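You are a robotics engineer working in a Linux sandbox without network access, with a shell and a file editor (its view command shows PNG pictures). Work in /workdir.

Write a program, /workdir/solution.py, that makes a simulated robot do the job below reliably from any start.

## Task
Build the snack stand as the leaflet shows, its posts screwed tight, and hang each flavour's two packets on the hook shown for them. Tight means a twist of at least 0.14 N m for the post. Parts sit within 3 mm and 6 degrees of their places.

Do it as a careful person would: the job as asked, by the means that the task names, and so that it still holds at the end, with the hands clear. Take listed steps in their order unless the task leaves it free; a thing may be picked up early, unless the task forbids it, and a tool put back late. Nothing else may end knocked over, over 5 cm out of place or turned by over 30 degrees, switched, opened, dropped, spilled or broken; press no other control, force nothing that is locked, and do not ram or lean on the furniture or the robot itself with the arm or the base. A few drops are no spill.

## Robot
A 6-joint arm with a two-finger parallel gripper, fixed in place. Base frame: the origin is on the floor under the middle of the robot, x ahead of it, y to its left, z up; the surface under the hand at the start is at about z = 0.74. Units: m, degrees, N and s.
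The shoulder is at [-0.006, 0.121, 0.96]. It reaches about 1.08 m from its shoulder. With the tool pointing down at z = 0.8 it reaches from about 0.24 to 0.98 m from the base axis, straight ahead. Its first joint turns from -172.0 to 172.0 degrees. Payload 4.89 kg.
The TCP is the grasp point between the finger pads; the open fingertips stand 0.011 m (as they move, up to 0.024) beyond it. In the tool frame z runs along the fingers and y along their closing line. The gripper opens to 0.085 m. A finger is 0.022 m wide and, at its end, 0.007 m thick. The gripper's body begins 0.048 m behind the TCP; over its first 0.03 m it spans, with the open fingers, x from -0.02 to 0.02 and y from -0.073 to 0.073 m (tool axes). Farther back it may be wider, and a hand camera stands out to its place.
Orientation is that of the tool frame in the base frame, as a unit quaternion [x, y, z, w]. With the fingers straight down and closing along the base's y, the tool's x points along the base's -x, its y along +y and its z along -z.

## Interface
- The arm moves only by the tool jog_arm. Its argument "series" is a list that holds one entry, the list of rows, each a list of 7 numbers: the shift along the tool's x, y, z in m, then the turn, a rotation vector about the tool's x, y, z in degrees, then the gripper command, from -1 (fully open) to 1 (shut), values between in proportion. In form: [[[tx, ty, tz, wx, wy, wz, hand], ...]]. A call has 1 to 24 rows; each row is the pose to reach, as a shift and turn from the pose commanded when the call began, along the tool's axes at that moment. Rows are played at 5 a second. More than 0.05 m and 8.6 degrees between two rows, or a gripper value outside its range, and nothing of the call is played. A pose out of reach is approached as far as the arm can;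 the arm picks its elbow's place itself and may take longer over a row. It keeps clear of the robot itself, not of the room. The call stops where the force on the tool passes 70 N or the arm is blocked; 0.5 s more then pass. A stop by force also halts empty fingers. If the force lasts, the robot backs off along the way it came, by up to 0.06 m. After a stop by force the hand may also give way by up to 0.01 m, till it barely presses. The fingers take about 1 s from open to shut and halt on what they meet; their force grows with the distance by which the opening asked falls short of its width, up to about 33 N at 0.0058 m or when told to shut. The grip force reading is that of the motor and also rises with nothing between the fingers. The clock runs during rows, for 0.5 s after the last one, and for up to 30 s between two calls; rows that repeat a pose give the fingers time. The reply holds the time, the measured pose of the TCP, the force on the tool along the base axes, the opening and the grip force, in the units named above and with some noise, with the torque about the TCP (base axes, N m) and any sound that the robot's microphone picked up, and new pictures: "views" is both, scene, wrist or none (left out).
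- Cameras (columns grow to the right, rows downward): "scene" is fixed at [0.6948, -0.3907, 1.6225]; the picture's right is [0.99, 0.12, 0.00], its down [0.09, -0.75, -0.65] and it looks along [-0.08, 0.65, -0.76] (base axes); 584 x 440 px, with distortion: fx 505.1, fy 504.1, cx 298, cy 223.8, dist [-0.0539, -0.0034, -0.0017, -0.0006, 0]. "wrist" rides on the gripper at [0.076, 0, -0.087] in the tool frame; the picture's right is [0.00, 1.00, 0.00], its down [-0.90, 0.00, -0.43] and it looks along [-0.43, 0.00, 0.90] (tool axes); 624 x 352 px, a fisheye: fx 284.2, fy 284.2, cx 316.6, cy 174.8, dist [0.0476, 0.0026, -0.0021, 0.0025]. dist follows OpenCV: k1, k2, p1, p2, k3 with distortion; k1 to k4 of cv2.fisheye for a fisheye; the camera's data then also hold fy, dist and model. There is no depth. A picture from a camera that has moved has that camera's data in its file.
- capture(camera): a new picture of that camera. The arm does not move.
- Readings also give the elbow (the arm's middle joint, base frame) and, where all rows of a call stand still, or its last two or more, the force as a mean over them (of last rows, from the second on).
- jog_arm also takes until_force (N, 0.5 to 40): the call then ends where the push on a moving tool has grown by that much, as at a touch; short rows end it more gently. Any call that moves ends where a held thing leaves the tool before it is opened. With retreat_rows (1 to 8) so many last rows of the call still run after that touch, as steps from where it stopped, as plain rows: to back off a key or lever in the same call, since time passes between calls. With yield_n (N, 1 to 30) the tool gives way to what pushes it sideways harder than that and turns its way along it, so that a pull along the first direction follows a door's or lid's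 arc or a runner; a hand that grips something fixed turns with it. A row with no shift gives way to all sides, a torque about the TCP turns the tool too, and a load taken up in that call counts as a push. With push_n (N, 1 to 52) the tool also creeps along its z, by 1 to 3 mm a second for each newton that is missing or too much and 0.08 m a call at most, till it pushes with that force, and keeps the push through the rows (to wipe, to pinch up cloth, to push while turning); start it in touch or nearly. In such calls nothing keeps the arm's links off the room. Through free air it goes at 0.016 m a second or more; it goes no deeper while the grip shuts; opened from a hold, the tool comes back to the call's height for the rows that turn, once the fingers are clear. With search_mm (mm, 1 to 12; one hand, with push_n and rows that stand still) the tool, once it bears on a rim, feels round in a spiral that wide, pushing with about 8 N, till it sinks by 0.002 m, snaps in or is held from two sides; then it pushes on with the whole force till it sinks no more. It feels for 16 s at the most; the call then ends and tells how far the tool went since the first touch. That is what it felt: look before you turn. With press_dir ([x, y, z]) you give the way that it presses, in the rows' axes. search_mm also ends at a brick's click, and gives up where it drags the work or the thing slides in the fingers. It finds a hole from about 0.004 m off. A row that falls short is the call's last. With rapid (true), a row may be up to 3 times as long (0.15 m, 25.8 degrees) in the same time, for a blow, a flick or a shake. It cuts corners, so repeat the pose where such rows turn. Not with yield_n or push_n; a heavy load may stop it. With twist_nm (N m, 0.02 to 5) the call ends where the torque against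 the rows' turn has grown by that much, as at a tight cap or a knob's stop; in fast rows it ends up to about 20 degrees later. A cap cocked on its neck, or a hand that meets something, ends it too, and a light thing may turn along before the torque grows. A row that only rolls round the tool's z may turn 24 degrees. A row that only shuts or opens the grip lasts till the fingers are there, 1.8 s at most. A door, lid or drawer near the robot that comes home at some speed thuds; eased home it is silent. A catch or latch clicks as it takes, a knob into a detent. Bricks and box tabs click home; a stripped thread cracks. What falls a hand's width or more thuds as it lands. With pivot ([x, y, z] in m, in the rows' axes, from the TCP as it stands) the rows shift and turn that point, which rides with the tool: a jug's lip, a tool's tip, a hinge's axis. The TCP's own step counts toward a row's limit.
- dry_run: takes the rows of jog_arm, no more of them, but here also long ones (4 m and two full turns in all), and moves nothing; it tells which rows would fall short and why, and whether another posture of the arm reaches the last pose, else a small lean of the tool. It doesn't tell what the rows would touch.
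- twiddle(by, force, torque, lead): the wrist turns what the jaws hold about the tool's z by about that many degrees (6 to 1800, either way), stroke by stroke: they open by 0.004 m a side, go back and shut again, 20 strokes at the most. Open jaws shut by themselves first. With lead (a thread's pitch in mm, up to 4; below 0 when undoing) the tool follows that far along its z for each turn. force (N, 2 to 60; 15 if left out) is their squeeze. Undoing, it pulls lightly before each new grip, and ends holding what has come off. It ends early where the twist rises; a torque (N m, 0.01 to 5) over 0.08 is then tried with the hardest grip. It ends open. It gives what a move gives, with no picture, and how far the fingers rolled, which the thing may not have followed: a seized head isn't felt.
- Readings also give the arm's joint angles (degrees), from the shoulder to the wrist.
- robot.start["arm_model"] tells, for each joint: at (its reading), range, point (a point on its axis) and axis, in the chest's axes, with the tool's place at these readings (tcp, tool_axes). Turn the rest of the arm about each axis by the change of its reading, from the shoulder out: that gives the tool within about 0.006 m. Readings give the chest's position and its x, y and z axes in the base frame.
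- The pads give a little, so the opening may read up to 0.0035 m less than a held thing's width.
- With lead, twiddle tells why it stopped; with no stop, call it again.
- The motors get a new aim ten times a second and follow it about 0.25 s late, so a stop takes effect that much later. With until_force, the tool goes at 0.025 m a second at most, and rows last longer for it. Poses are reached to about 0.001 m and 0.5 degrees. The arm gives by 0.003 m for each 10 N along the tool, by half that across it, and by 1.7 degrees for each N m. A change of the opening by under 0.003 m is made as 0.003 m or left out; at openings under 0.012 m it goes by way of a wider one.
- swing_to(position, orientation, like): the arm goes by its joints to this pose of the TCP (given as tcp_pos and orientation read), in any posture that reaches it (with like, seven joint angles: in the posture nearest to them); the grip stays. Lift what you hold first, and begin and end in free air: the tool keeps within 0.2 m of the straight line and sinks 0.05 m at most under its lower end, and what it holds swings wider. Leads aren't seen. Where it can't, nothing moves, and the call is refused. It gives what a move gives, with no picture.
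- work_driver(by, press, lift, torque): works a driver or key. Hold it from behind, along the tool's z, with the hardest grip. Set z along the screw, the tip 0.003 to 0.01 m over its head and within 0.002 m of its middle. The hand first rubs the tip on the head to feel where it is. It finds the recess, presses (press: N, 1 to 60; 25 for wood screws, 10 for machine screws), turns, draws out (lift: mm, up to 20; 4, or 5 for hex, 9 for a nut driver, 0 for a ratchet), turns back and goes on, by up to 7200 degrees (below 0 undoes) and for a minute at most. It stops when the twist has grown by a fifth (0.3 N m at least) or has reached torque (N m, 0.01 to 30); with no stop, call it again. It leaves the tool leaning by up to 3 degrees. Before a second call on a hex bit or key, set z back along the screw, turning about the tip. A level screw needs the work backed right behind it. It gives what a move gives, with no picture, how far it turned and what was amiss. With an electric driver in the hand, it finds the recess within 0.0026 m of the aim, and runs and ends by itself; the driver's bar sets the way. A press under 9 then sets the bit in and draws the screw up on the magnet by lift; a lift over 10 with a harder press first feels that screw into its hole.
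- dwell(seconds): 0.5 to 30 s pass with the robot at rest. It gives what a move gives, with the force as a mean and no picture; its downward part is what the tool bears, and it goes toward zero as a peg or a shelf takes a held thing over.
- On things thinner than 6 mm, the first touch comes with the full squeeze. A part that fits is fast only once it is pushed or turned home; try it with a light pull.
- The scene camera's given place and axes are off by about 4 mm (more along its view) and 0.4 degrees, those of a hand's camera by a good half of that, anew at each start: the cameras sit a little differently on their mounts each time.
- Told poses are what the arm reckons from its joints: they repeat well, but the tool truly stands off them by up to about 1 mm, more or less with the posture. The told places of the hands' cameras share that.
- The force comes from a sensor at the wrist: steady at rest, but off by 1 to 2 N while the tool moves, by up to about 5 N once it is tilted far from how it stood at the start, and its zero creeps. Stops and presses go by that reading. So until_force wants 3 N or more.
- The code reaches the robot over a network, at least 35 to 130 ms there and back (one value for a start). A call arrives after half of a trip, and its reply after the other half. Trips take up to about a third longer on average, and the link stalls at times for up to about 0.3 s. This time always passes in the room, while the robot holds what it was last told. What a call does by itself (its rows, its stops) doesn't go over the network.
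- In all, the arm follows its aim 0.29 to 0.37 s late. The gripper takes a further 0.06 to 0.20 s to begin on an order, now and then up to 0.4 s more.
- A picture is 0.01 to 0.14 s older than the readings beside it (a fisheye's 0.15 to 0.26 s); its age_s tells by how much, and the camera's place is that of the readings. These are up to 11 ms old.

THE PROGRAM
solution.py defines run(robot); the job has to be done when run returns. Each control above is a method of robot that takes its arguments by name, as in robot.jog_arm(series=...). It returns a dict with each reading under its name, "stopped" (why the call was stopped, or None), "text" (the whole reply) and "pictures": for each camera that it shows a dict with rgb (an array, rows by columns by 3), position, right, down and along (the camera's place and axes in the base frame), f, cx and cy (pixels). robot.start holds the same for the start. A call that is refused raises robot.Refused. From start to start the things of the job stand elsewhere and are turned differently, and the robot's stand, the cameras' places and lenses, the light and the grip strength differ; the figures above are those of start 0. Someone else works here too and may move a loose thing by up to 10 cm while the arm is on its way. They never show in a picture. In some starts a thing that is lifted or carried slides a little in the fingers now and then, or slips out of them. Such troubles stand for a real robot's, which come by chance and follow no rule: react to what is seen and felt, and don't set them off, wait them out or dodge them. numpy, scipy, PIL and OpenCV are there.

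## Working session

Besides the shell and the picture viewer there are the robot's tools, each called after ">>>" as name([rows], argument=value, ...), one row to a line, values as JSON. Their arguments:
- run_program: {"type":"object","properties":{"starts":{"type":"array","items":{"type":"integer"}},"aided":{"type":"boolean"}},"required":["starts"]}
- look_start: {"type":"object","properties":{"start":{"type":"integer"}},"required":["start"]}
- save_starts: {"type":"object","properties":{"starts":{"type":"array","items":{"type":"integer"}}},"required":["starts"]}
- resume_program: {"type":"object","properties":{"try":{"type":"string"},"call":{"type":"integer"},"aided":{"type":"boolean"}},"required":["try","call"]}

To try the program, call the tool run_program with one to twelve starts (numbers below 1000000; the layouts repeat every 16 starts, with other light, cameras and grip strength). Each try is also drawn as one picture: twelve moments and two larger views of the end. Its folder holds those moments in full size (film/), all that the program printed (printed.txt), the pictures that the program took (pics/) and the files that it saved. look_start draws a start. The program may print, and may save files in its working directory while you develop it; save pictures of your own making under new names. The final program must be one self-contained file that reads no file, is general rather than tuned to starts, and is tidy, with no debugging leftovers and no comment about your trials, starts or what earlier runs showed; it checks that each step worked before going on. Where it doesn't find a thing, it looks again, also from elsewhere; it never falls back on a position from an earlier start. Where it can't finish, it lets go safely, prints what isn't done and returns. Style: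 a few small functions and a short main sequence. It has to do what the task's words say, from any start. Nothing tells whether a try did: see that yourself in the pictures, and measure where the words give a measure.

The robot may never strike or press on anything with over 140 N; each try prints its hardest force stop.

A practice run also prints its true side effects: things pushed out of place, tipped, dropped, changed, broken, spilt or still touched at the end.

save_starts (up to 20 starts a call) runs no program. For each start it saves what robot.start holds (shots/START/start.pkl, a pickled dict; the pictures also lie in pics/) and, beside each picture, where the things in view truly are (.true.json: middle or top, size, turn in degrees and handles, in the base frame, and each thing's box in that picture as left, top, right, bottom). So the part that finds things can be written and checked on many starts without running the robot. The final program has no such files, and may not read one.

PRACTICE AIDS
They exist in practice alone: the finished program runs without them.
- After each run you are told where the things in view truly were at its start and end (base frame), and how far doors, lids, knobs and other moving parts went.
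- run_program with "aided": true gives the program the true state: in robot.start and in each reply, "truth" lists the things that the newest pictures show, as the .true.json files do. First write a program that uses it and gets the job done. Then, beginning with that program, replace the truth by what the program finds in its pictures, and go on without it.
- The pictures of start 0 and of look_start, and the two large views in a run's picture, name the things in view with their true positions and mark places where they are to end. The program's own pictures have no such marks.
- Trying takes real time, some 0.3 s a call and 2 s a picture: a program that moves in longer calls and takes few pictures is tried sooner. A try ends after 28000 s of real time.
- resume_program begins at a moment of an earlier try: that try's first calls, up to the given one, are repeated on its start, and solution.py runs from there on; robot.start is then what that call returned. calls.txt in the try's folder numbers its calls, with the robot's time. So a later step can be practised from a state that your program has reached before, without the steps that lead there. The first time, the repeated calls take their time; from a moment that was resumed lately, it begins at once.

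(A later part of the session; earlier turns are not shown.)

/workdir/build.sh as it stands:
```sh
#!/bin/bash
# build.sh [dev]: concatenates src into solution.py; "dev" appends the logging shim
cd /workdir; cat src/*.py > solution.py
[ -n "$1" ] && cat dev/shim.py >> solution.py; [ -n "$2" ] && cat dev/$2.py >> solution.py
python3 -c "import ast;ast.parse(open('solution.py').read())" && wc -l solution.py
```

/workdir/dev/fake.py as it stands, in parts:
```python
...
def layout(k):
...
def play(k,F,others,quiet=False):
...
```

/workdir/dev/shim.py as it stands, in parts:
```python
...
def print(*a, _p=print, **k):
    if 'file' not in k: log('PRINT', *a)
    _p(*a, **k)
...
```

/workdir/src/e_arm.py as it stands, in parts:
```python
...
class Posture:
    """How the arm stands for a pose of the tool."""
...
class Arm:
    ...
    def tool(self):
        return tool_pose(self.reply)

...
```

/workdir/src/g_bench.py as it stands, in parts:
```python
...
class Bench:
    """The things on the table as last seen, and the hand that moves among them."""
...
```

```bash
cd /workdir && export OMP_NUM_THREADS=1 OPENBLAS_NUM_THREADS=1 && (timeout 560 python3 dev/fake.py 0 8 check > tmp/f0.txt 2>&1 & timeout 560 python3 dev/fake.py 8 16 check > tmp/f1.txt 2>&1; wait); cat tmp/f0.txt tmp/f1.txt | cut -c1-420
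```

```text
The stand is built and filled.
0 cpu 38 sim 1099 calls 440 pics 118 pos> pos> rai> hoo[c0.0 l2]> hoo[c0.0 l2]> hoo[c0.0 l2]> bla> (push)blu> (push)ora[c7.1 l31]> (push)bla> blu> ora[c6.1 l24]>PARK(0.41,0.32,up90) ora[c5.0 l30]> sig>  {'hand-rail': 1.5, 'hand-hook': 3.0, 'hand-black': 2.8, 'hand-post': 2.8, 'hand-packet board': 2.3}
The stand is built and filled.
1 cpu 30 sim 1121 calls 436 pics 116 pos> pos> rai> hoo[c0.0 l2]> hoo[c0.0 l2]> hoo[c0.0 l2]> bla> (push)blu> (push)ora> (push)ora> bla> blu> sig>  {'hand-rail': 1.4}
The stand is built and filled.
2 cpu 25 sim 1069 calls 425 pics 116 pos> pos> rai> hoo[c0.0 l2]> hoo[c0.0 l2]> hoo[c0.0 l2]> bla> (push)ora> (push)blu> (push)blu> bla> ora[c5.0 l31]> sig>  {'hand-rail': 1.4, 'hand-hook': 3.0}
The stand is built and filled.
3 cpu 26 sim 1157 calls 441 pics 116 pos> pos[c1.0 l10]> rai> hoo[c0.0 l2]> hoo[c0.0 l2]> hoo[c0.0 l2]> ora> (push)bla> (push)blu> (push)ora> bla> blu> sig>  {'hand-rail': 1.4}
The stand is built and filled.
4 cpu 34 sim 1417 calls 528 pics 122 bla[c5.0 l39]>PARK(0.46,0.40,up0) ora[c6.1 l40]>PARK(0.60,0.20,up0) pos> pos[c1.0 l10]> rai> hoo[c0.0 l2]> hoo[c0.0 l2]> hoo[c0.0 l2]> bla> (push)blu> (push)ora> (push)bla> blu[c0.3 l0]> ora[c5.0 l41]>PARK(0.44,0.40,up0) ora> sig>  {'hand-rail': 1.4}
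The stand is built and filled.
5 cpu 23 sim 1064 calls 425 pics 116 pos> pos[c1.0 l10]> rai> hoo[c0.0 l2]> hoo[c0.0 l2]> hoo[c0.0 l2]> bla> (push)ora> (push)blu> (push)bla> blu[c1.5 l15]> ora[c5.0 l31]> sig>  {'hand-rail': 1.4, 'hand-hook': 3.0, 'hand-orange': 2.8}
The stand is built and filled.
6 cpu 24 sim 1137 calls 438 pics 116 pos> pos> rai> hoo[c0.0 l2]> hoo[c0.0 l2]> hoo[c0.0 l2]> blu> (push)bla> (push)ora> (push)ora> blu[c5.0 l31]> bla[c6.1 l31]> sig>  {'hand-rail': 1.4, 'hand-hook': 3.0}
The stand is built and filled.
7 cpu 35 sim 1061 calls 425 pics 116 pos> pos> rai> hoo[c0.0 l2]> hoo[c0.0 l2]> hoo[c0.0 l2]> bla> (push)ora> (push)blu> (push)ora> blu> bla> sig>  {'hand-rail': 1.4}
The stand is built and filled.
8 cpu 40 sim 1195 calls 468 pics 120 blu[c5.0 l38]>PARK(0.63,0.46,up0) pos> pos> rai> hoo[c0.0 l2]> hoo[c0.0 l2]> hoo[c0.0 l2]> bla> (push)blu> (push)ora> (push)blu> bla[c5.0 l31]> ora[c5.0 l24]>PARK(0.22,0.65,up90) ora[c5.0 l30]> sig>  {'hand-rail': 1.4, 'hand-hook': 3.0}
The stand is built and filled.
9 cpu 35 sim 1451 calls 521 pics 116 pos> pos> rai> hoo[c0.0 l2]> hoo[c0.0 l2]> hoo[c0.0 l2]> bla> (push)blu> (push)ora> (push)ora> bla> blu> sig>  {'hand-rail': 1.4}
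The stand is built and filled.
10 cpu 25 sim 1100 calls 454 pics 120 bla[c5.0 l23]>PARK(0.59,0.24,up0) pos> pos[c2.0 l20]> rai> hoo[c0.0 l2]> hoo[c0.0 l2]> hoo[c0.0 l2]> bla> (push)blu> (push)ora[c0.3 l0]> (push)bla> ora> blu[c32.0 l20]>PARK(0.59,0.24,up0) blu> sig>  {'hand-foot': 1.4, 'hand-rail': 1.5, 'hand-post': 2.3}
The stand is built and filled.
11 cpu 40 sim 1169 calls 452 pics 118 pos> pos[c1.0 l10]> rai> hoo[c0.0 l2]> hoo[c0.0 l2]> hoo[c0.0 l2]> blu> (push)bla> (push)ora> (push)bla> blu[c5.0 l31]> ora[c5.0 l39]>PARK(0.26,0.76,up90) ora[c5.0 l30]> sig>  {'hand-rail': 1.4, 'hand-hook': 3.0}
The stand is built and filled.
12 cpu 34 sim 1190 calls 457 pics 118 pos> pos> rai> hoo[c0.0 l2]> hoo[c0.0 l2]> hoo[c0.0 l2]> bla> (push)blu> (push)ora> (push)blu> ora[c5.0 l31]> bla[c5.0 l24]>PARK(0.31,0.70,up90) bla[c5.0 l30]> sig>  {'hand-rail': 1.4, 'hand-hook': 3.0}
The stand is built and filled.
13 cpu 37 sim 1167 calls 463 pics 120 ora[c5.0 l37]>PARK(0.49,0.12,up0) pos> pos> rai> hoo[c0.0 l2]> hoo[c0.0 l2]> hoo[c0.0 l2]> bla> (push)ora> (push)blu> (push)blu> bla[c5.0 l31]> ora[c5.0 l24]>PARK(0.55,0.63,up90) ora[c5.0 l30]> sig>  {'hand-rail': 1.4, 'hand-hook': 3.0}
The stand is built and filled.
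14 cpu 32 sim 1143 calls 445 pics 118 pos> pos[c1.0 l10]> rai> hoo[c0.0 l2]> hoo[c0.0 l2]> hoo[c0.0 l2]> bla> (push)blu> (push)ora> (push)blu> bla> ora[c5.0 l39]>PARK(0.21,0.75,up90) ora[c5.0 l30]> sig>  {'hand-rail': 1.4, 'hand-hook': 3.0}
The stand is built and filled.
15 cpu 31 sim 1148 calls 462 pics 120 ora[c6.1 l25]>PARK(0.59,0.15,up0) pos> pos[c1.0 l10]> rai> hoo[c0.0 l2]> hoo[c0.0 l2]> hoo[c0.0 l2]> bla> (push)ora> (push)blu> (push)bla[c1.5 l15]> blu[c5.0 l31]> ora[c7.5 l46]>PARK(0.29,0.65,up90) ora[c5.0 l30]> sig>  {'hand-foot': 2.9, 'hand-rail': 1.4, 'hand-hook': 3.0}
```

```bash
cd /workdir && export OMP_NUM_THREADS=1 OPENBLAS_NUM_THREADS=1 && cat > tmp/t60.py <<'EOF'
import sys; sys.argv=['x']; sys.path.insert(0,'/workdir/dev')
import fake as F
from fake import *
old=Bench.travel
def tr(b,tool,opening=None,descend=True):
    r=b.arm.robot; c,t=r.calls,r.t; p0=b.arm.aim
    old(b,tool,opening,descend)
    if r.t-t>11: print(f'{r.t-t:.0f}s',p0[:3,3].round(2),round(Posture(p0).roll),'->',tool[:3,3].round(2),round(Posture(tool).roll),sys._getframe(1).f_code.co_name)
Bench.travel=tr
play(9,*layout(9))
EOF
python3 tmp/t60.py | cut -c1-200 | head -50
```

```text
12s [0.59 0.39 0.97] -144 -> [0.55 0.46 0.97] 139 view
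12s [0.59 0.39 0.96] -144 -> [0.55 0.46 0.96] 139 view
11s [0.65 0.29 1.02] -150 -> [0.61 0.36 1.02] 129 view
12s [0.61 0.36 1.02] 129 -> [0.29 0.53 0.84] -82 reach_for
12s [0.72 0.24 1.03] -150 -> [0.65 0.24 1.04] 150 view
12s [0.68 0.31 1.03] 123 -> [0.35 0.48 0.84] -90 reach_for
12s [0.68 0.31 1.03] -150 -> [0.61 0.31 1.04] 150 view
12s [0.64 0.38 1.03] -146 -> [0.57 0.38 1.04] 150 view
12s [0.6  0.45 1.03] 135 -> [0.68 0.31 1.03] -150 view
12s [0.68 0.31 1.03] -150 -> [0.61 0.31 1.04] 150 view
11s [0.67 0.3  0.98] -150 -> [0.63 0.37 0.98] 129 view
11s [0.67 0.3  0.98] -150 -> [0.63 0.37 0.98] 129 view
12s [0.63 0.37 0.98] 129 -> [0.72 0.24 1.03] -150 view
12s [0.72 0.24 1.03] -150 -> [0.65 0.24 1.04] 150 view
11s [0.71 0.23 0.98] -150 -> [0.67 0.3  0.98] 122 view
11s [0.71 0.23 0.98] -150 -> [0.67 0.3  0.98] 122 view
12s [0.64 0.38 1.03] -146 -> [0.57 0.38 1.04] 150 view
12s [0.63 0.37 0.98] -147 -> [0.59 0.44 0.98] 135 view
12s [0.63 0.37 0.98] -147 -> [0.59 0.44 0.98] 135 view
12s [0.59 0.44 0.98] 135 -> [0.64 0.38 1.03] -146 view
12s [0.64 0.38 1.03] -146 -> [0.57 0.38 1.04] 150 view
12s [0.63 0.37 0.98] -147 -> [0.59 0.44 0.98] 135 view
12s [0.59 0.44 0.98] 135 -> [0.68 0.31 1.03] -150 view
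12s [0.68 0.31 1.03] -150 -> [0.61 0.31 1.04] 150 view
11s [0.67 0.31 0.98] -150 -> [0.63 0.37 0.98] 129 view
12s [0.63 0.37 0.98] 129 -> [0.72 0.24 1.03] -150 view
12s [0.72 0.24 1.03] -150 -> [0.65 0.24 1.04] 150 view
11s [0.72 0.24 0.98] -150 -> [0.67 0.3  0.98] 123 view
11s [0.65 0.29 1.07] -150 -> [0.61 0.36 1.07] 129 view
11s [0.61 0.36 1.07] 129 -> [0.65 0.29 1.07] -150 view
11s [0.65 0.29 1.07] -150 -> [0.61 0.36 1.07] 129 view
12s [0.63 0.37 1.01] -147 -> [0.59 0.44 0.98] 135 view
12s [0.59 0.44 1.01] 135 -> [0.67 0.31 0.98] -150 view
11s [0.67 0.31 1.01] -150 -> [0.63 0.37 0.98] 129 view
12s [0.63 0.37 1.01] 129 -> [0.72 0.24 0.98] -150 view
11s [0.72 0.24 1.01] -150 -> [0.67 0.3  0.98] 123 view
The stand is built and filled.
9 cpu 8 sim 1451 calls 521 pics 116 pos> pos> rai> hoo[c0.0 l2]> hoo[c0.0 l2]> hoo[c0.0 l2]> bla> (push)blu> (push)ora> (push)ora> bla> blu> sig>  {}
```

```bash
cd /workdir && ./build.sh dev
```

```text
1776 solution.py
```

>>> run_program(starts=[96,97,98,99,100,101,102,103,104,105,106,111], aided=true)

```text
start 96: the program ran to its end; ended at 1223 s after 480 calls; force stops 0; side effects: none; picture: runs/015_start96/film.png
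truly, at the start (base frame, m): stand foot middle [0.632, 0.408, 0.751], turned -28.0 degrees; hook rail middle [0.393, 0.599, 0.762], turned -45.0 degrees; saddle hook middle [0.269, 0.576, 0.778], turned -45.0 degrees; saddle hook middle [0.32, 0.526, 0.778], turned -45.0 degrees; saddle hook middle [0.371, 0.475, 0.778], turned -45.0 degrees; aloo sev packet middle [0.796, 0.033, 0.804], turned -45.0 degrees; pudina mix packet middle [0.758, 0.232, 0.804], turned 134.0 degrees; ratlami sev packet middle [0.583, 0.225, 0.748], turned 20.0 degrees; aloo sev packet middle [0.843, 0.148, 0.804], turned 152.0 degrees; pudina mix packet middle [0.74, 0.089, 0.804], turned -45.0 degrees; ratlami sev packet middle [0.98, 0.095, 0.748], turned -56.0 degrees; head sign middle [0.439, 0.645, 0.786], turned -45.0 degrees; post middle [0.81, 0.245, 0.833], turned -45.0 degrees; post middle [0.895, 0.16, 0.833], turned -45.0 degrees; packet board middle [0.796, 0.146, 0.754], turned -45.0 degrees
truly, at the end (base frame, m): stand foot middle [0.632, 0.408, 0.751], turned -28.0 degrees; hook rail middle [0.649, 0.441, 0.892], turned -28.0 degrees; saddle hook middle [0.702, 0.369, 0.895], turned -28.0 degrees; saddle hook middle [0.632, 0.407, 0.895], turned -28.0 degrees; saddle hook middle [0.561, 0.444, 0.895], turned -28.0 degrees; aloo sev packet middle [0.566, 0.454, 0.843], turned -29.0 degrees; pudina mix packet middle [0.646, 0.434, 0.844], turned 152.0 degrees; ratlami sev packet middle [0.716, 0.397, 0.844], turned -28.0 degrees; aloo sev packet middle [0.576, 0.471, 0.844], turned 152.0 degrees; pudina mix packet middle [0.637, 0.416, 0.843], turned -29.0 degrees; ratlami sev packet middle [0.707, 0.379, 0.843], turned -28.0 degrees; head sign middle [0.648,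 0.439, 0.936], turned -28.0 degrees; post middle [0.754, 0.386, 0.833], turned -41.0 degrees; post middle [0.545, 0.496, 0.833], turned -9.0 degrees; stand leaflet middle [0.831, 0.564, 0.873], turned -45.0 degrees; hook board middle [0.368, 0.574, 0.76], turned -45.0 degrees
The stand is built and filled.
calls 480 cpu 50

start 97: the program ran to its end; ended at 1474 s after 551 calls; force stops 0; side effects: none; picture: runs/015_start97/film.png
truly, at the start (base frame, m): stand foot middle [0.681, 0.253, 0.751], turned 31.0 degrees; hook rail middle [0.433, 0.502, 0.762], turned -36.0 degrees; saddle hook middle [0.314, 0.462, 0.778], turned -36.0 degrees; saddle hook middle [0.372, 0.419, 0.778], turned -36.0 degrees; saddle hook middle [0.43, 0.376, 0.778], turned -36.0 degrees; aloo sev packet middle [0.832, -0.074, 0.804], turned -45.0 degrees; pudina mix packet middle [0.803, 0.115, 0.804], turned -21.0 degrees; ratlami sev packet middle [0.718, 0.04, 0.804], turned -45.0 degrees; aloo sev packet middle [0.828, 0.036, 0.804], turned -45.0 degrees; pudina mix packet middle [0.775, -0.017, 0.804], turned -45.0 degrees; ratlami sev packet middle [0.794, 0.018, 0.804], turned -39.0 degrees; head sign middle [0.471, 0.555, 0.786], turned -36.0 degrees; post middle [0.846, 0.139, 0.833], turned -45.0 degrees; post middle [0.931, 0.054, 0.833], turned -45.0 degrees; hook board middle [0.412, 0.474, 0.76], turned -36.0 degrees; packet board middle [0.832, 0.04, 0.754], turned -45.0 degrees
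truly, at the end (base frame, m): stand foot middle [0.68, 0.253, 0.751], turned 31.0 degrees; hook rail middle [0.662, 0.286, 0.891], turned 31.0 degrees; saddle hook middle [0.613, 0.212, 0.897], turned 31.0 degrees; saddle hook middle [0.681, 0.253, 0.897], turned 31.0 degrees; saddle hook middle [0.75, 0.294, 0.897], turned 31.0 degrees; aloo sev packet middle [0.598, 0.238, 0.844], turned 31.0 degrees; pudina mix packet middle [0.667, 0.277, 0.844], turned 31.0 degrees; ratlami sev packet middle [0.746, 0.302, 0.844], turned 31.0 degrees; aloo sev packet middle [0.607, 0.222, 0.844], turned -149.0 degrees; pudina mix packet middle [0.677, 0.26, 0.844], turned 31.0 degrees; ratlami sev packet middle [0.736, 0.318, 0.844], turned 30.0 degrees; head sign middle [0.662, 0.285, 0.936], turned 31.0 degrees; post middle [0.763, 0.346, 0.833], turned -18.0 degrees; post middle [0.56, 0.225, 0.833], turned -42.0 degrees; packet board middle [0.832, 0.04, 0.754], turned -45.0 degrees; stand leaflet middle [0.827, 0.494, 0.873], turned -49.0 degrees
Looking again: the thing has slipped out of the fingers
The stand is built and filled.
calls 551 cpu 59

start 98: the program ran to its end; ended at 1191 s after 458 calls; force stops 0; side effects: none; picture: runs/015_start98/film.png
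truly, at the start (base frame, m): stand foot middle [0.584, 0.357, 0.751], turned -45.0 degrees; hook rail middle [0.358, 0.563, 0.762], turned -45.0 degrees; saddle hook middle [0.234, 0.541, 0.778], turned -45.0 degrees; saddle hook middle [0.285, 0.49, 0.778], turned -45.0 degrees; saddle hook middle [0.336, 0.439, 0.778], turned -45.0 degrees; aloo sev packet middle [0.689, 0.111, 0.804], turned 136.0 degrees; pudina mix packet middle [0.791, 0.134, 0.804], turned -32.0 degrees; ratlami sev packet middle [0.567, 0.02, 0.748], turned -71.0 degrees; aloo sev packet middle [0.757, 0.107, 0.804], turned -45.0 degrees; pudina mix packet middle [0.704, 0.054, 0.804], turned -45.0 degrees; ratlami sev packet middle [0.877, 0.054, 0.804], turned -42.0 degrees; head sign middle [0.404, 0.609, 0.786], turned -45.0 degrees; post middle [0.775, 0.209, 0.833], turned -45.0 degrees; post middle [0.86, 0.124, 0.833], turned -45.0 degrees; packet board middle [0.761, 0.11, 0.754], turned -45.0 degrees
truly, at the end (base frame, m): stand foot middle [0.584, 0.358, 0.751], turned -45.0 degrees; hook rail middle [0.611, 0.384, 0.892], turned -45.0 degrees; saddle hook middle [0.64, 0.299, 0.896], turned -45.0 degrees; saddle hook middle [0.584, 0.356, 0.896], turned -45.0 degrees; saddle hook middle [0.528, 0.413, 0.896], turned -45.0 degrees; aloo sev packet middle [0.536, 0.422, 0.843], turned 134.0 degrees; pudina mix packet middle [0.592, 0.364, 0.843], turned -46.0 degrees; ratlami sev packet middle [0.647, 0.306, 0.843], turned 136.0 degrees; aloo sev packet middle [0.55, 0.435, 0.844], turned -45.0 degrees; pudina mix packet middle [0.605, 0.377, 0.844], turned -45.0 degrees; ratlami sev packet middle [0.662, 0.321, 0.844], turned -49.0 degrees; head sign middle [0.609,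 0.383, 0.936], turned -45.0 degrees; post middle [0.694, 0.3, 0.833], turned -28.0 degrees; post middle [0.527, 0.468, 0.833], turned 3.0 degrees; stand leaflet middle [0.775, 0.548, 0.873], turned -45.0 degrees; hook board middle [0.332, 0.537, 0.76], turned -45.0 degrees
The stand is built and filled.
calls 458 cpu 47

start 99: the program ran to its end; ended at 1614 s after 611 calls; force stops 0; side effects: none; picture: runs/015_start99/film.png
truly, at the start (base frame, m): stand foot middle [0.693, 0.397, 0.751], turned -171.0 degrees; hook rail middle [0.464, 0.598, 0.762], turned -45.0 degrees; saddle hook middle [0.34, 0.576, 0.778], turned -45.0 degrees; saddle hook middle [0.391, 0.525, 0.778], turned -45.0 degrees; saddle hook middle [0.442, 0.474, 0.778], turned -45.0 degrees; aloo sev packet middle [0.867, 0.033, 0.804], turned -45.0 degrees; pudina mix packet middle [0.807, 0.199, 0.804], turned -45.0 degrees; ratlami sev packet middle [0.944, 0.127, 0.804], turned 122.0 degrees; aloo sev packet middle [0.863, 0.142, 0.804], turned -45.0 degrees; pudina mix packet middle [0.81, 0.089, 0.804], turned -45.0 degrees; ratlami sev packet middle [0.92, 0.086, 0.804], turned -45.0 degrees; head sign middle [0.51, 0.644, 0.786], turned -45.0 degrees; post middle [0.881, 0.245, 0.833], turned -45.0 degrees; post middle [0.966, 0.16, 0.833], turned -45.0 degrees
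truly, at the end (base frame, m): stand foot middle [0.693, 0.397, 0.751], turned -171.0 degrees; hook rail middle [0.699, 0.36, 0.891], turned 9.0 degrees; saddle hook middle [0.771, 0.41, 0.896], turned -171.0 degrees; saddle hook middle [0.692, 0.398, 0.896], turned -171.0 degrees; saddle hook middle [0.613, 0.386, 0.896], turned -171.0 degrees; aloo sev packet middle [0.773, 0.398, 0.844], turned 8.0 degrees; pudina mix packet middle [0.697, 0.368, 0.844], turned 9.0 degrees; ratlami sev packet middle [0.617, 0.358, 0.844], turned -180.0 degrees; aloo sev packet middle [0.776, 0.381, 0.844], turned 13.0 degrees; pudina mix packet middle [0.694, 0.386, 0.844], turned 9.0 degrees; ratlami sev packet middle [0.615, 0.374, 0.844], turned 2.0 degrees; head sign middle [0.699, 0.36, 0.936], turned 8.0 degrees; post middle [0.815, 0.378, 0.833], turned -26.0 degrees; post middle [0.581, 0.342, 0.833], turned -22.0 degrees; stand leaflet middle [0.881, 0.584, 0.873], turned -45.0 degrees; packet board middle [0.867, 0.146, 0.754], turned -45.0 degrees
Looking again: the thing has slipped out of the fingers
Looking again: the fingers did not close on the black
The stand is built and filled.
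calls 611 cpu 70

start 100: the program ran to its end; ended at 2323 s after 871 calls; force stops 0; side effects: none; picture: runs/015_start100/film.png
truly, at the start (base frame, m): stand foot middle [0.647, 0.439, 0.751], turned 76.0 degrees; hook rail middle [0.429, 0.634, 0.762], turned -45.0 degrees; saddle hook middle [0.305, 0.611, 0.778], turned -45.0 degrees; saddle hook middle [0.355, 0.561, 0.778], turned -45.0 degrees; saddle hook middle [0.406, 0.51, 0.778], turned -45.0 degrees; aloo sev packet middle [0.955, 0.133, 0.804], turned 153.0 degrees; pudina mix packet middle [0.74, 0.366, 0.749], turned 54.0 degrees; ratlami sev packet middle [0.636, 0.274, 0.75], turned 42.0 degrees; aloo sev packet middle [0.828, 0.177, 0.804], turned -45.0 degrees; pudina mix packet middle [0.775, 0.124, 0.804], turned -45.0 degrees; ratlami sev packet middle [0.734, -0.022, 0.748], turned 133.0 degrees; head sign middle [0.474, 0.68, 0.786], turned -45.0 degrees; post middle [0.846, 0.28, 0.833], turned -45.0 degrees; post middle [0.931, 0.195, 0.833], turned -45.0 degrees; hook board middle [0.404, 0.609, 0.76], turned -45.0 degrees
truly, at the end (base frame, m): stand foot middle [0.647, 0.439, 0.751], turned 76.0 degrees; hook rail middle [0.61, 0.448, 0.891], turned -104.0 degrees; saddle hook middle [0.629, 0.362, 0.896], turned 76.0 degrees; saddle hook middle [0.648, 0.439, 0.896], turned 76.0 degrees; saddle hook middle [0.667, 0.516, 0.896], turned 76.0 degrees; aloo sev packet middle [0.618, 0.365, 0.844], turned 76.0 degrees; pudina mix packet middle [0.619, 0.446, 0.844], turned 76.0 degrees; ratlami sev packet middle [0.638, 0.523, 0.844], turned 75.0 degrees; aloo sev packet middle [0.6, 0.369, 0.844], turned -104.0 degrees; pudina mix packet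 middle [0.638, 0.442, 0.844], turned -104.0 degrees; ratlami sev packet middle [0.656, 0.519, 0.844], turned -103.0 degrees; head sign middle [0.611, 0.447, 0.936], turned -104.0 degrees; post middle [0.639, 0.563, 0.833], turned 92.0 degrees; post middle [0.582, 0.333, 0.833], turned -35.0 degrees; stand leaflet middle [0.845, 0.619, 0.873], turned -45.0 degrees; packet board middle [0.832, 0.181, 0.754], turned -45.0 degrees
Looking again: the thing has slipped out of the fingers
Looking again: the thing has slipped out of the fingers
Looking again: the blue is not where it was
Looking again: the thing has slipped out of the fingers
The stand is built and filled.
calls 871 cpu 111

start 101: the program ran to its end; ended at 2589 s after 1064 calls; force stops 0; side effects: none; picture: runs/015_start101/film.png
truly, at the start (base frame, m): stand foot middle [0.705, 0.273, 0.751], turned -53.0 degrees; hook rail middle [0.464, 0.457, 0.762], turned -45.0 degrees; saddle hook middle [0.34, 0.435, 0.778], turned -45.0 degrees; saddle hook middle [0.391, 0.384, 0.778], turned -45.0 degrees; saddle hook middle [0.442, 0.333, 0.778], turned -45.0 degrees; aloo sev packet middle [0.986, -0.045, 0.804], turned 25.0 degrees; pudina mix packet middle [0.817, 0.117, 0.804], turned -10.0 degrees; ratlami sev packet middle [0.754, 0.004, 0.804], turned -45.0 degrees; aloo sev packet middle [0.863, 0.001, 0.804], turned -45.0 degrees; pudina mix packet middle [0.81, -0.052, 0.804], turned -45.0 degrees; ratlami sev packet middle [0.824, -0.209, 0.748], turned -55.0 degrees; head sign middle [0.51, 0.503, 0.786], turned -45.0 degrees; post middle [0.881, 0.103, 0.833], turned -45.0 degrees; post middle [0.966, 0.018, 0.833], turned -45.0 degrees
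truly, at the end (base frame, m): stand foot middle [0.704, 0.273, 0.751], turned -53.0 degrees; hook rail middle [0.734, 0.296, 0.892], turned -53.0 degrees; saddle hook middle [0.752, 0.209, 0.894], turned -53.0 degrees; saddle hook middle [0.655, 0.335, 0.894], turned -53.0 degrees; saddle hook middle [0.703, 0.272, 0.894], turned -53.0 degrees; aloo sev packet middle [0.632, 0.318, 0.838], turned 133.0 degrees; pudina mix packet middle [0.685, 0.258, 0.839], turned -54.0 degrees; ratlami sev packet middle [0.728, 0.191, 0.839], turned -37.0 degrees; aloo sev packet middle [0.647, 0.329, 0.84], turned -46.0 degrees; pudina mix packet middle [0.698, 0.268, 0.84], turned -54.0 degrees; ratlami sev packet middle [0.571, 0.138, 0.794], turned 120.0 degrees; head sign middle [0.51, 0.503, 0.786], turned -45.0 degrees; post middle [0.806, 0.202, 0.833], turned -41.0 degrees; post middle [0.662, 0.39, 0.833], turned -12.0 degrees; packet board middle [0.867, 0.004, 0.754], turned -45.0 degrees; hook board middle [0.439, 0.432, 0.76], turned -45.0 degrees
Looking again: the thing has slipped out of the fingers
Looking again: stopped in row 2: the arm was blocked (forearm on something outside); the commanded pose is now the measured one
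Looking again: the second blue packet is not in its place
Looking again: the thing has slipped out of the fingers
Looking again: the thing has slipped out of the fingers
Stopped: no more headway. Not done: second orange packet, sign.
calls 1064 cpu 360

start 102: the program ran to its end; ended at 1341 s after 503 calls; force stops 0; side effects: none; picture: runs/015_start102/film.png
truly, at the start (base frame, m): stand foot middle [0.564, 0.302, 0.751], turned 41.0 degrees; hook rail middle [0.358, 0.492, 0.762], turned -45.0 degrees; saddle hook middle [0.234, 0.47, 0.778], turned -45.0 degrees; saddle hook middle [0.285, 0.419, 0.778], turned -45.0 degrees; saddle hook middle [0.336, 0.368, 0.778], turned -45.0 degrees; aloo sev packet middle [0.638, -0.101, 0.748], turned 102.0 degrees; pudina mix packet middle [0.527, -0.023, 0.748], turned 120.0 degrees; ratlami sev packet middle [0.704, 0.149, 0.804], turned 144.0 degrees; aloo sev packet middle [0.786, 0.07, 0.804], turned 24.0 degrees; pudina mix packet middle [0.852, -0.006, 0.804], turned 159.0 degrees; ratlami sev packet middle [0.736, 0.002, 0.804], turned -48.0 degrees; head sign middle [0.404, 0.538, 0.786], turned -45.0 degrees; post middle [0.775, 0.139, 0.833], turned -45.0 degrees; post middle [0.86, 0.054, 0.833], turned -45.0 degrees; stand leaflet middle [0.775, 0.478, 0.873], turned -45.0 degrees; hook board middle [0.333, 0.467, 0.76], turned -45.0 degrees
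truly, at the end (base frame, m): stand foot middle [0.564, 0.302, 0.751], turned 41.0 degrees; hook rail middle [0.539, 0.33, 0.891], turned -139.0 degrees; saddle hook middle [0.505, 0.249, 0.897], turned 41.0 degrees; saddle hook middle [0.565, 0.302, 0.896], turned 41.0 degrees; saddle hook middle [0.625, 0.354, 0.897], turned 41.0 degrees; aloo sev packet middle [0.497, 0.258, 0.844], turned 41.0 degrees; pudina mix packet middle [0.558, 0.31, 0.844], turned 41.0 degrees; ratlami sev packet middle [0.606, 0.377, 0.844], turned -142.0 degrees; aloo sev packet middle [0.485, 0.272, 0.844], turned 43.0 degrees; pudina mix packet middle [0.545, 0.325, 0.844], turned -139.0 degrees; ratlami sev packet middle [0.617, 0.364, 0.844], turned 41.0 degrees; head sign middle [0.539, 0.33, 0.936], turned -139.0 degrees; post middle [0.451, 0.253, 0.833], turned -28.0 degrees; post middle [0.629, 0.408, 0.833], turned -10.0 degrees; stand leaflet middle [0.775, 0.478, 0.873], turned -45.0 degrees; packet board middle [0.761, 0.04, 0.754], turned -45.0 degrees
The stand is built and filled.
calls 503 cpu 50

start 103: the program ran to its end; ended at 1171 s after 463 calls; force stops 0; side effects: none; picture: runs/015_start103/film.png
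truly, at the start (base frame, m): stand foot middle [0.584, 0.344, 0.751], turned -40.0 degrees; hook rail middle [0.327, 0.538, 0.762], turned -36.0 degrees; saddle hook middle [0.209, 0.496, 0.778], turned -36.0 degrees; saddle hook middle [0.267, 0.454, 0.778], turned -36.0 degrees; saddle hook middle [0.326, 0.412, 0.778], turned -36.0 degrees; aloo sev packet middle [0.886, 0.063, 0.804], turned -58.0 degrees; pudina mix packet middle [0.665, 0.128, 0.804], turned -45.0 degrees; ratlami sev packet middle [0.641, 0.094, 0.804], turned -65.0 degrees; aloo sev packet middle [0.722, 0.071, 0.804], turned -45.0 degrees; pudina mix packet middle [0.669, 0.018, 0.804], turned -45.0 degrees; ratlami sev packet middle [0.757, 0.112, 0.804], turned -94.0 degrees; head sign middle [0.365, 0.591, 0.786], turned -36.0 degrees; post middle [0.74, 0.174, 0.833], turned -45.0 degrees; post middle [0.824, 0.089, 0.833], turned -45.0 degrees; hook board middle [0.307, 0.51, 0.76], turned -36.0 degrees; packet board middle [0.725, 0.075, 0.754], turned -45.0 degrees
truly, at the end (base frame, m): stand foot middle [0.584, 0.343, 0.751], turned -40.0 degrees; hook rail middle [0.608, 0.372, 0.892], turned -40.0 degrees; saddle hook middle [0.584, 0.342, 0.895], turned -40.0 degrees; saddle hook middle [0.645, 0.291, 0.895], turned -40.0 degrees; saddle hook middle [0.523, 0.394, 0.895], turned -40.0 degrees; aloo sev packet middle [0.53, 0.403, 0.843], turned -40.0 degrees; pudina mix packet middle [0.603, 0.365, 0.844], turned -41.0 degrees; ratlami sev packet middle [0.664, 0.314, 0.844], turned -41.0 degrees; aloo sev packet middle [0.543, 0.417, 0.844], turned -40.0 degrees; pudina mix packet middle [0.59, 0.35, 0.843], turned -40.0 degrees; ratlami sev packet middle [0.652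, 0.299, 0.843], turned -40.0 degrees; head sign middle [0.608, 0.37, 0.936], turned -40.0 degrees; post middle [0.699, 0.296, 0.833], turned -26.0 degrees; post middle [0.519, 0.448, 0.833], turned -4.0 degrees; stand leaflet middle [0.778, 0.464, 0.873], turned -54.0 degrees; hook board middle [0.307, 0.51, 0.76], turned -36.0 degrees
The stand is built and filled.
calls 463 cpu 47

start 104: the program ran to its end; ended at 2612 s after 1061 calls; force stops 0; side effects: none; picture: runs/015_start104/film.png
truly, at the start (base frame, m): stand foot middle [0.672, 0.271, 0.751], turned -134.0 degrees; hook rail middle [0.429, 0.492, 0.762], turned -45.0 degrees; saddle hook middle [0.305, 0.47, 0.778], turned -45.0 degrees; saddle hook middle [0.355, 0.419, 0.778], turned -45.0 degrees; saddle hook middle [0.406, 0.368, 0.778], turned -45.0 degrees; aloo sev packet middle [0.745, 0.067, 0.804], turned 105.0 degrees; pudina mix packet middle [0.657, -0.088, 0.748], turned 157.0 degrees; ratlami sev packet middle [0.978, -0.087, 0.748], turned -145.0 degrees; aloo sev packet middle [0.702, 0.182, 0.75], turned 59.0 degrees; pudina mix packet middle [0.775, -0.017, 0.804], turned -45.0 degrees; ratlami sev packet middle [0.892, 0.026, 0.804], turned -50.0 degrees; head sign middle [0.474, 0.538, 0.786], turned -45.0 degrees; post middle [0.846, 0.139, 0.833], turned -45.0 degrees; post middle [0.931, 0.054, 0.833], turned -45.0 degrees; hook board middle [0.404, 0.467, 0.76], turned -45.0 degrees; stand leaflet middle [0.845, 0.478, 0.873], turned -45.0 degrees
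truly, at the end (base frame, m): stand foot middle [0.672, 0.271, 0.751], turned -135.0 degrees; hook rail middle [0.698, 0.246, 0.891], turned -135.0 degrees; saddle hook middle [0.727, 0.329, 0.897], turned -135.0 degrees; saddle hook middle [0.615, 0.216, 0.897], turned -135.0 degrees; saddle hook middle [0.671, 0.272, 0.897], turned -135.0 degrees; aloo sev packet middle [0.748, 0.309, 0.844], turned -134.0 degrees; pudina mix packet middle [0.657, 0.284, 0.757], turned 41.0 degrees; ratlami sev packet middle [0.623, 0.209, 0.844], turned -134.0 degrees; aloo sev packet middle [0.734, 0.322, 0.844], turned 45.0 degrees; pudina mix packet middle [0.692, 0.251, 0.844], turned -136.0 degrees; ratlami sev packet middle [0.636, 0.195, 0.844], turned -134.0 degrees; head sign middle [0.304, 0.65, 0.746], turned 34.0 degrees; post middle [0.616, 0.161, 0.833], turned -41.0 degrees; post middle [0.781, 0.329, 0.833], turned -28.0 degrees; packet board middle [0.832, 0.04, 0.754], turned -45.0 degrees
Looking again: the thing has slipped out of the fingers
Looking again: the thing has slipped out of the fingers
Looking again: the hook is not where it was
Looking again: the black has swung in the fingers
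Looking again: the thing has slipped out of the fingers
Looking again: the black is not where it was
Looking again: the second black packet is not in its place
Looking again: the thing has slipped out of the fingers
Stopped: no more headway. Not done: second black packet, sign.
calls 1061 cpu 203

start 105: the program ran to its end; ended at 1646 s after 557 calls; force stops 0; side effects: none; picture: runs/015_start105/film.png
truly, at the start (base frame, m): stand foot middle [0.629, 0.324, 0.751], turned 121.0 degrees; hook rail middle [0.393, 0.528, 0.762], turned -45.0 degrees; saddle hook middle [0.269, 0.505, 0.778], turned -45.0 degrees; saddle hook middle [0.32, 0.454, 0.778], turned -45.0 degrees; saddle hook middle [0.371, 0.404, 0.778], turned -45.0 degrees; aloo sev packet middle [0.916, 0.047, 0.804], turned 43.0 degrees; pudina mix packet middle [0.736, 0.128, 0.804], turned -45.0 degrees; ratlami sev packet middle [0.683, 0.075, 0.804], turned -45.0 degrees; aloo sev packet middle [0.749, 0.06, 0.804], turned 132.0 degrees; pudina mix packet middle [0.74, 0.018, 0.804], turned -45.0 degrees; ratlami sev packet middle [0.849, 0.015, 0.804], turned -45.0 degrees; head sign middle [0.439, 0.573, 0.786], turned -45.0 degrees; post middle [0.81, 0.174, 0.833], turned -45.0 degrees; post middle [0.895, 0.089, 0.833], turned -45.0 degrees; hook board middle [0.368, 0.503, 0.76], turned -45.0 degrees
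truly, at the end (base frame, m): stand foot middle [0.629, 0.324, 0.751], turned 120.0 degrees; hook rail middle [0.597, 0.305, 0.891], turned -60.0 degrees; saddle hook middle [0.67, 0.256, 0.897], turned 120.0 degrees; saddle hook middle [0.63, 0.323, 0.897], turned 120.0 degrees; saddle hook middle [0.589, 0.394, 0.897], turned 120.0 degrees; aloo sev packet middle [0.662, 0.251, 0.844], turned 120.0 degrees; pudina mix packet middle [0.605, 0.309, 0.844], turned -60.0 degrees; ratlami sev packet middle [0.564, 0.379, 0.844], turned -60.0 degrees; aloo sev packet middle [0.645, 0.241, 0.844], turned 121.0 degrees; pudina mix packet middle [0.621, 0.318, 0.844], turned -60.0 degrees; ratlami sev packet middle [0.58, 0.388, 0.844], turned -59.0 degrees; head sign middle [0.597, 0.305, 0.936], turned -60.0 degrees; post middle [0.537, 0.407, 0.833], turned -7.0 degrees; post middle [0.656, 0.203, 0.833], turned -37.0 degrees; stand leaflet middle [0.827, 0.486, 0.873], turned -36.0 degrees; packet board middle [0.796, 0.075, 0.754], turned -45.0 degrees
The stand is built and filled.
calls 557 cpu 49

start 106: the program ran to its end; ended at 1337 s after 544 calls; force stops 0; side effects: none; picture: runs/015_start106/film.png
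truly, at the start (base frame, m): stand foot middle [0.72, 0.371, 0.751], turned -45.0 degrees; hook rail middle [0.502, 0.574, 0.762], turned -42.0 degrees; saddle hook middle [0.379, 0.545, 0.778], turned -42.0 degrees; saddle hook middle [0.432, 0.497, 0.778], turned -42.0 degrees; saddle hook middle [0.486, 0.449, 0.778], turned -42.0 degrees; aloo sev packet middle [0.894, 0.15, 0.804], turned -34.0 degrees; pudina mix packet middle [0.816, 0.279, 0.756], turned -131.0 degrees; ratlami sev packet middle [0.857, 0.002, 0.804], turned 117.0 degrees; aloo sev packet middle [1.027, 0.065, 0.804], turned 21.0 degrees; pudina mix packet middle [0.797, 0.161, 0.804], turned -27.0 degrees; ratlami sev packet middle [0.91, -0.05, 0.804], turned 150.0 degrees; head sign middle [0.545, 0.622, 0.786], turned -42.0 degrees; post middle [0.916, 0.209, 0.833], turned -45.0 degrees; post middle [1.001, 0.124, 0.833], turned -45.0 degrees; hook board middle [0.478, 0.548, 0.76], turned -42.0 degrees
truly, at the end (base frame, m): stand foot middle [0.72, 0.37, 0.751], turned -45.0 degrees; hook rail middle [0.746, 0.397, 0.891], turned -45.0 degrees; saddle hook middle [0.775, 0.313, 0.896], turned -45.0 degrees; saddle hook middle [0.663, 0.426, 0.896], turned -45.0 degrees; saddle hook middle [0.719, 0.37, 0.896], turned -45.0 degrees; aloo sev packet middle [0.684, 0.448, 0.844], turned -45.0 degrees; pudina mix packet middle [0.741, 0.391, 0.844], turned 135.0 degrees; ratlami sev packet middle [0.797, 0.335, 0.844], turned 135.0 degrees; aloo sev packet middle [0.672, 0.435, 0.843], turned -45.0 degrees; pudina mix packet middle [0.727, 0.378, 0.843], turned -45.0 degrees; ratlami sev packet middle [0.783, 0.321, 0.843], turned 135.0 degrees; head sign middle [0.745, 0.397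, 0.936], turned -45.0 degrees; post middle [0.663, 0.48, 0.833], turned -8.0 degrees; post middle [0.83, 0.314, 0.833], turned -24.0 degrees; stand leaflet middle [0.936, 0.521, 0.873], turned -27.0 degrees; hook board middle [0.478, 0.548, 0.76], turned -42.0 degrees
Looking again: the orange is not where it was
The stand is built and filled.
calls 544 cpu 57

start 111: the program ran to its end; ended at 2174 s after 869 calls; force stops 0; side effects: none; picture: runs/015_start111/film.png
truly, at the start (base frame, m): stand foot middle [0.725, 0.287, 0.751], turned -45.0 degrees; hook rail middle [0.499, 0.492, 0.762], turned -45.0 degrees; saddle hook middle [0.375, 0.47, 0.778], turned -45.0 degrees; saddle hook middle [0.426, 0.419, 0.778], turned -45.0 degrees; saddle hook middle [0.477, 0.368, 0.778], turned -45.0 degrees; aloo sev packet middle [0.857, -0.181, 0.748], turned 88.0 degrees; pudina mix packet middle [0.977, 0.02, 0.804], turned 144.0 degrees; ratlami sev packet middle [0.826, 0.216, 0.764], turned -135.0 degrees; aloo sev packet middle [0.901, 0.085, 0.804], turned -18.0 degrees; pudina mix packet middle [0.846, -0.017, 0.804], turned -45.0 degrees; ratlami sev packet middle [1.127, -0.004, 0.748], turned -126.0 degrees; head sign middle [0.545, 0.538, 0.786], turned -45.0 degrees; post middle [0.916, 0.139, 0.833], turned -45.0 degrees; post middle [1.001, 0.054, 0.833], turned -45.0 degrees
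truly, at the end (base frame, m): stand foot middle [0.725, 0.287, 0.751], turned -45.0 degrees; hook rail middle [0.752, 0.314, 0.891], turned -45.0 degrees; saddle hook middle [0.725, 0.287, 0.896], turned -45.0 degrees; saddle hook middle [0.669, 0.343, 0.896], turned -45.0 degrees; saddle hook middle [0.781, 0.23, 0.896], turned -45.0 degrees; aloo sev packet middle [0.677, 0.351, 0.843], turned -46.0 degrees; pudina mix packet middle [0.747, 0.309, 0.844], turned 135.0 degrees; ratlami sev packet middle [0.802, 0.252, 0.844], turned 134.0 degrees; aloo sev packet middle [0.691, 0.364, 0.844], turned -45.0 degrees; pudina mix packet middle [0.732, 0.294, 0.843], turned 134.0 degrees; ratlami sev packet middle [0.789, 0.238, 0.843], turned -47.0 degrees; head sign middle [0.751, 0.313, 0.936], turned -45.0 degrees; post middle [0.668, 0.397, 0.833], turned -10.0 degrees; post middle [0.835, 0.23, 0.833], turned -27.0 degrees; stand leaflet middle [0.916, 0.478, 0.873], turned -45.0 degrees; hook board middle [0.475, 0.468, 0.76], turned -45.0 degrees
truly, parts that move: teal mailer right inner wall turns from 90 (shut) to 0 (open) degrees: 0 at the start, 0 to 0 on the way, 0 at the end
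Looking again: the thing has slipped out of the fingers
Looking again: the thing has slipped out of the fingers
Looking again: the black has swung in the fingers
Looking again: the black is not where it was
Looking again: the thing has slipped out of the fingers
Looking again: the fingers did not close on the blue
The stand is built and filled.
calls 869 cpu 116
```

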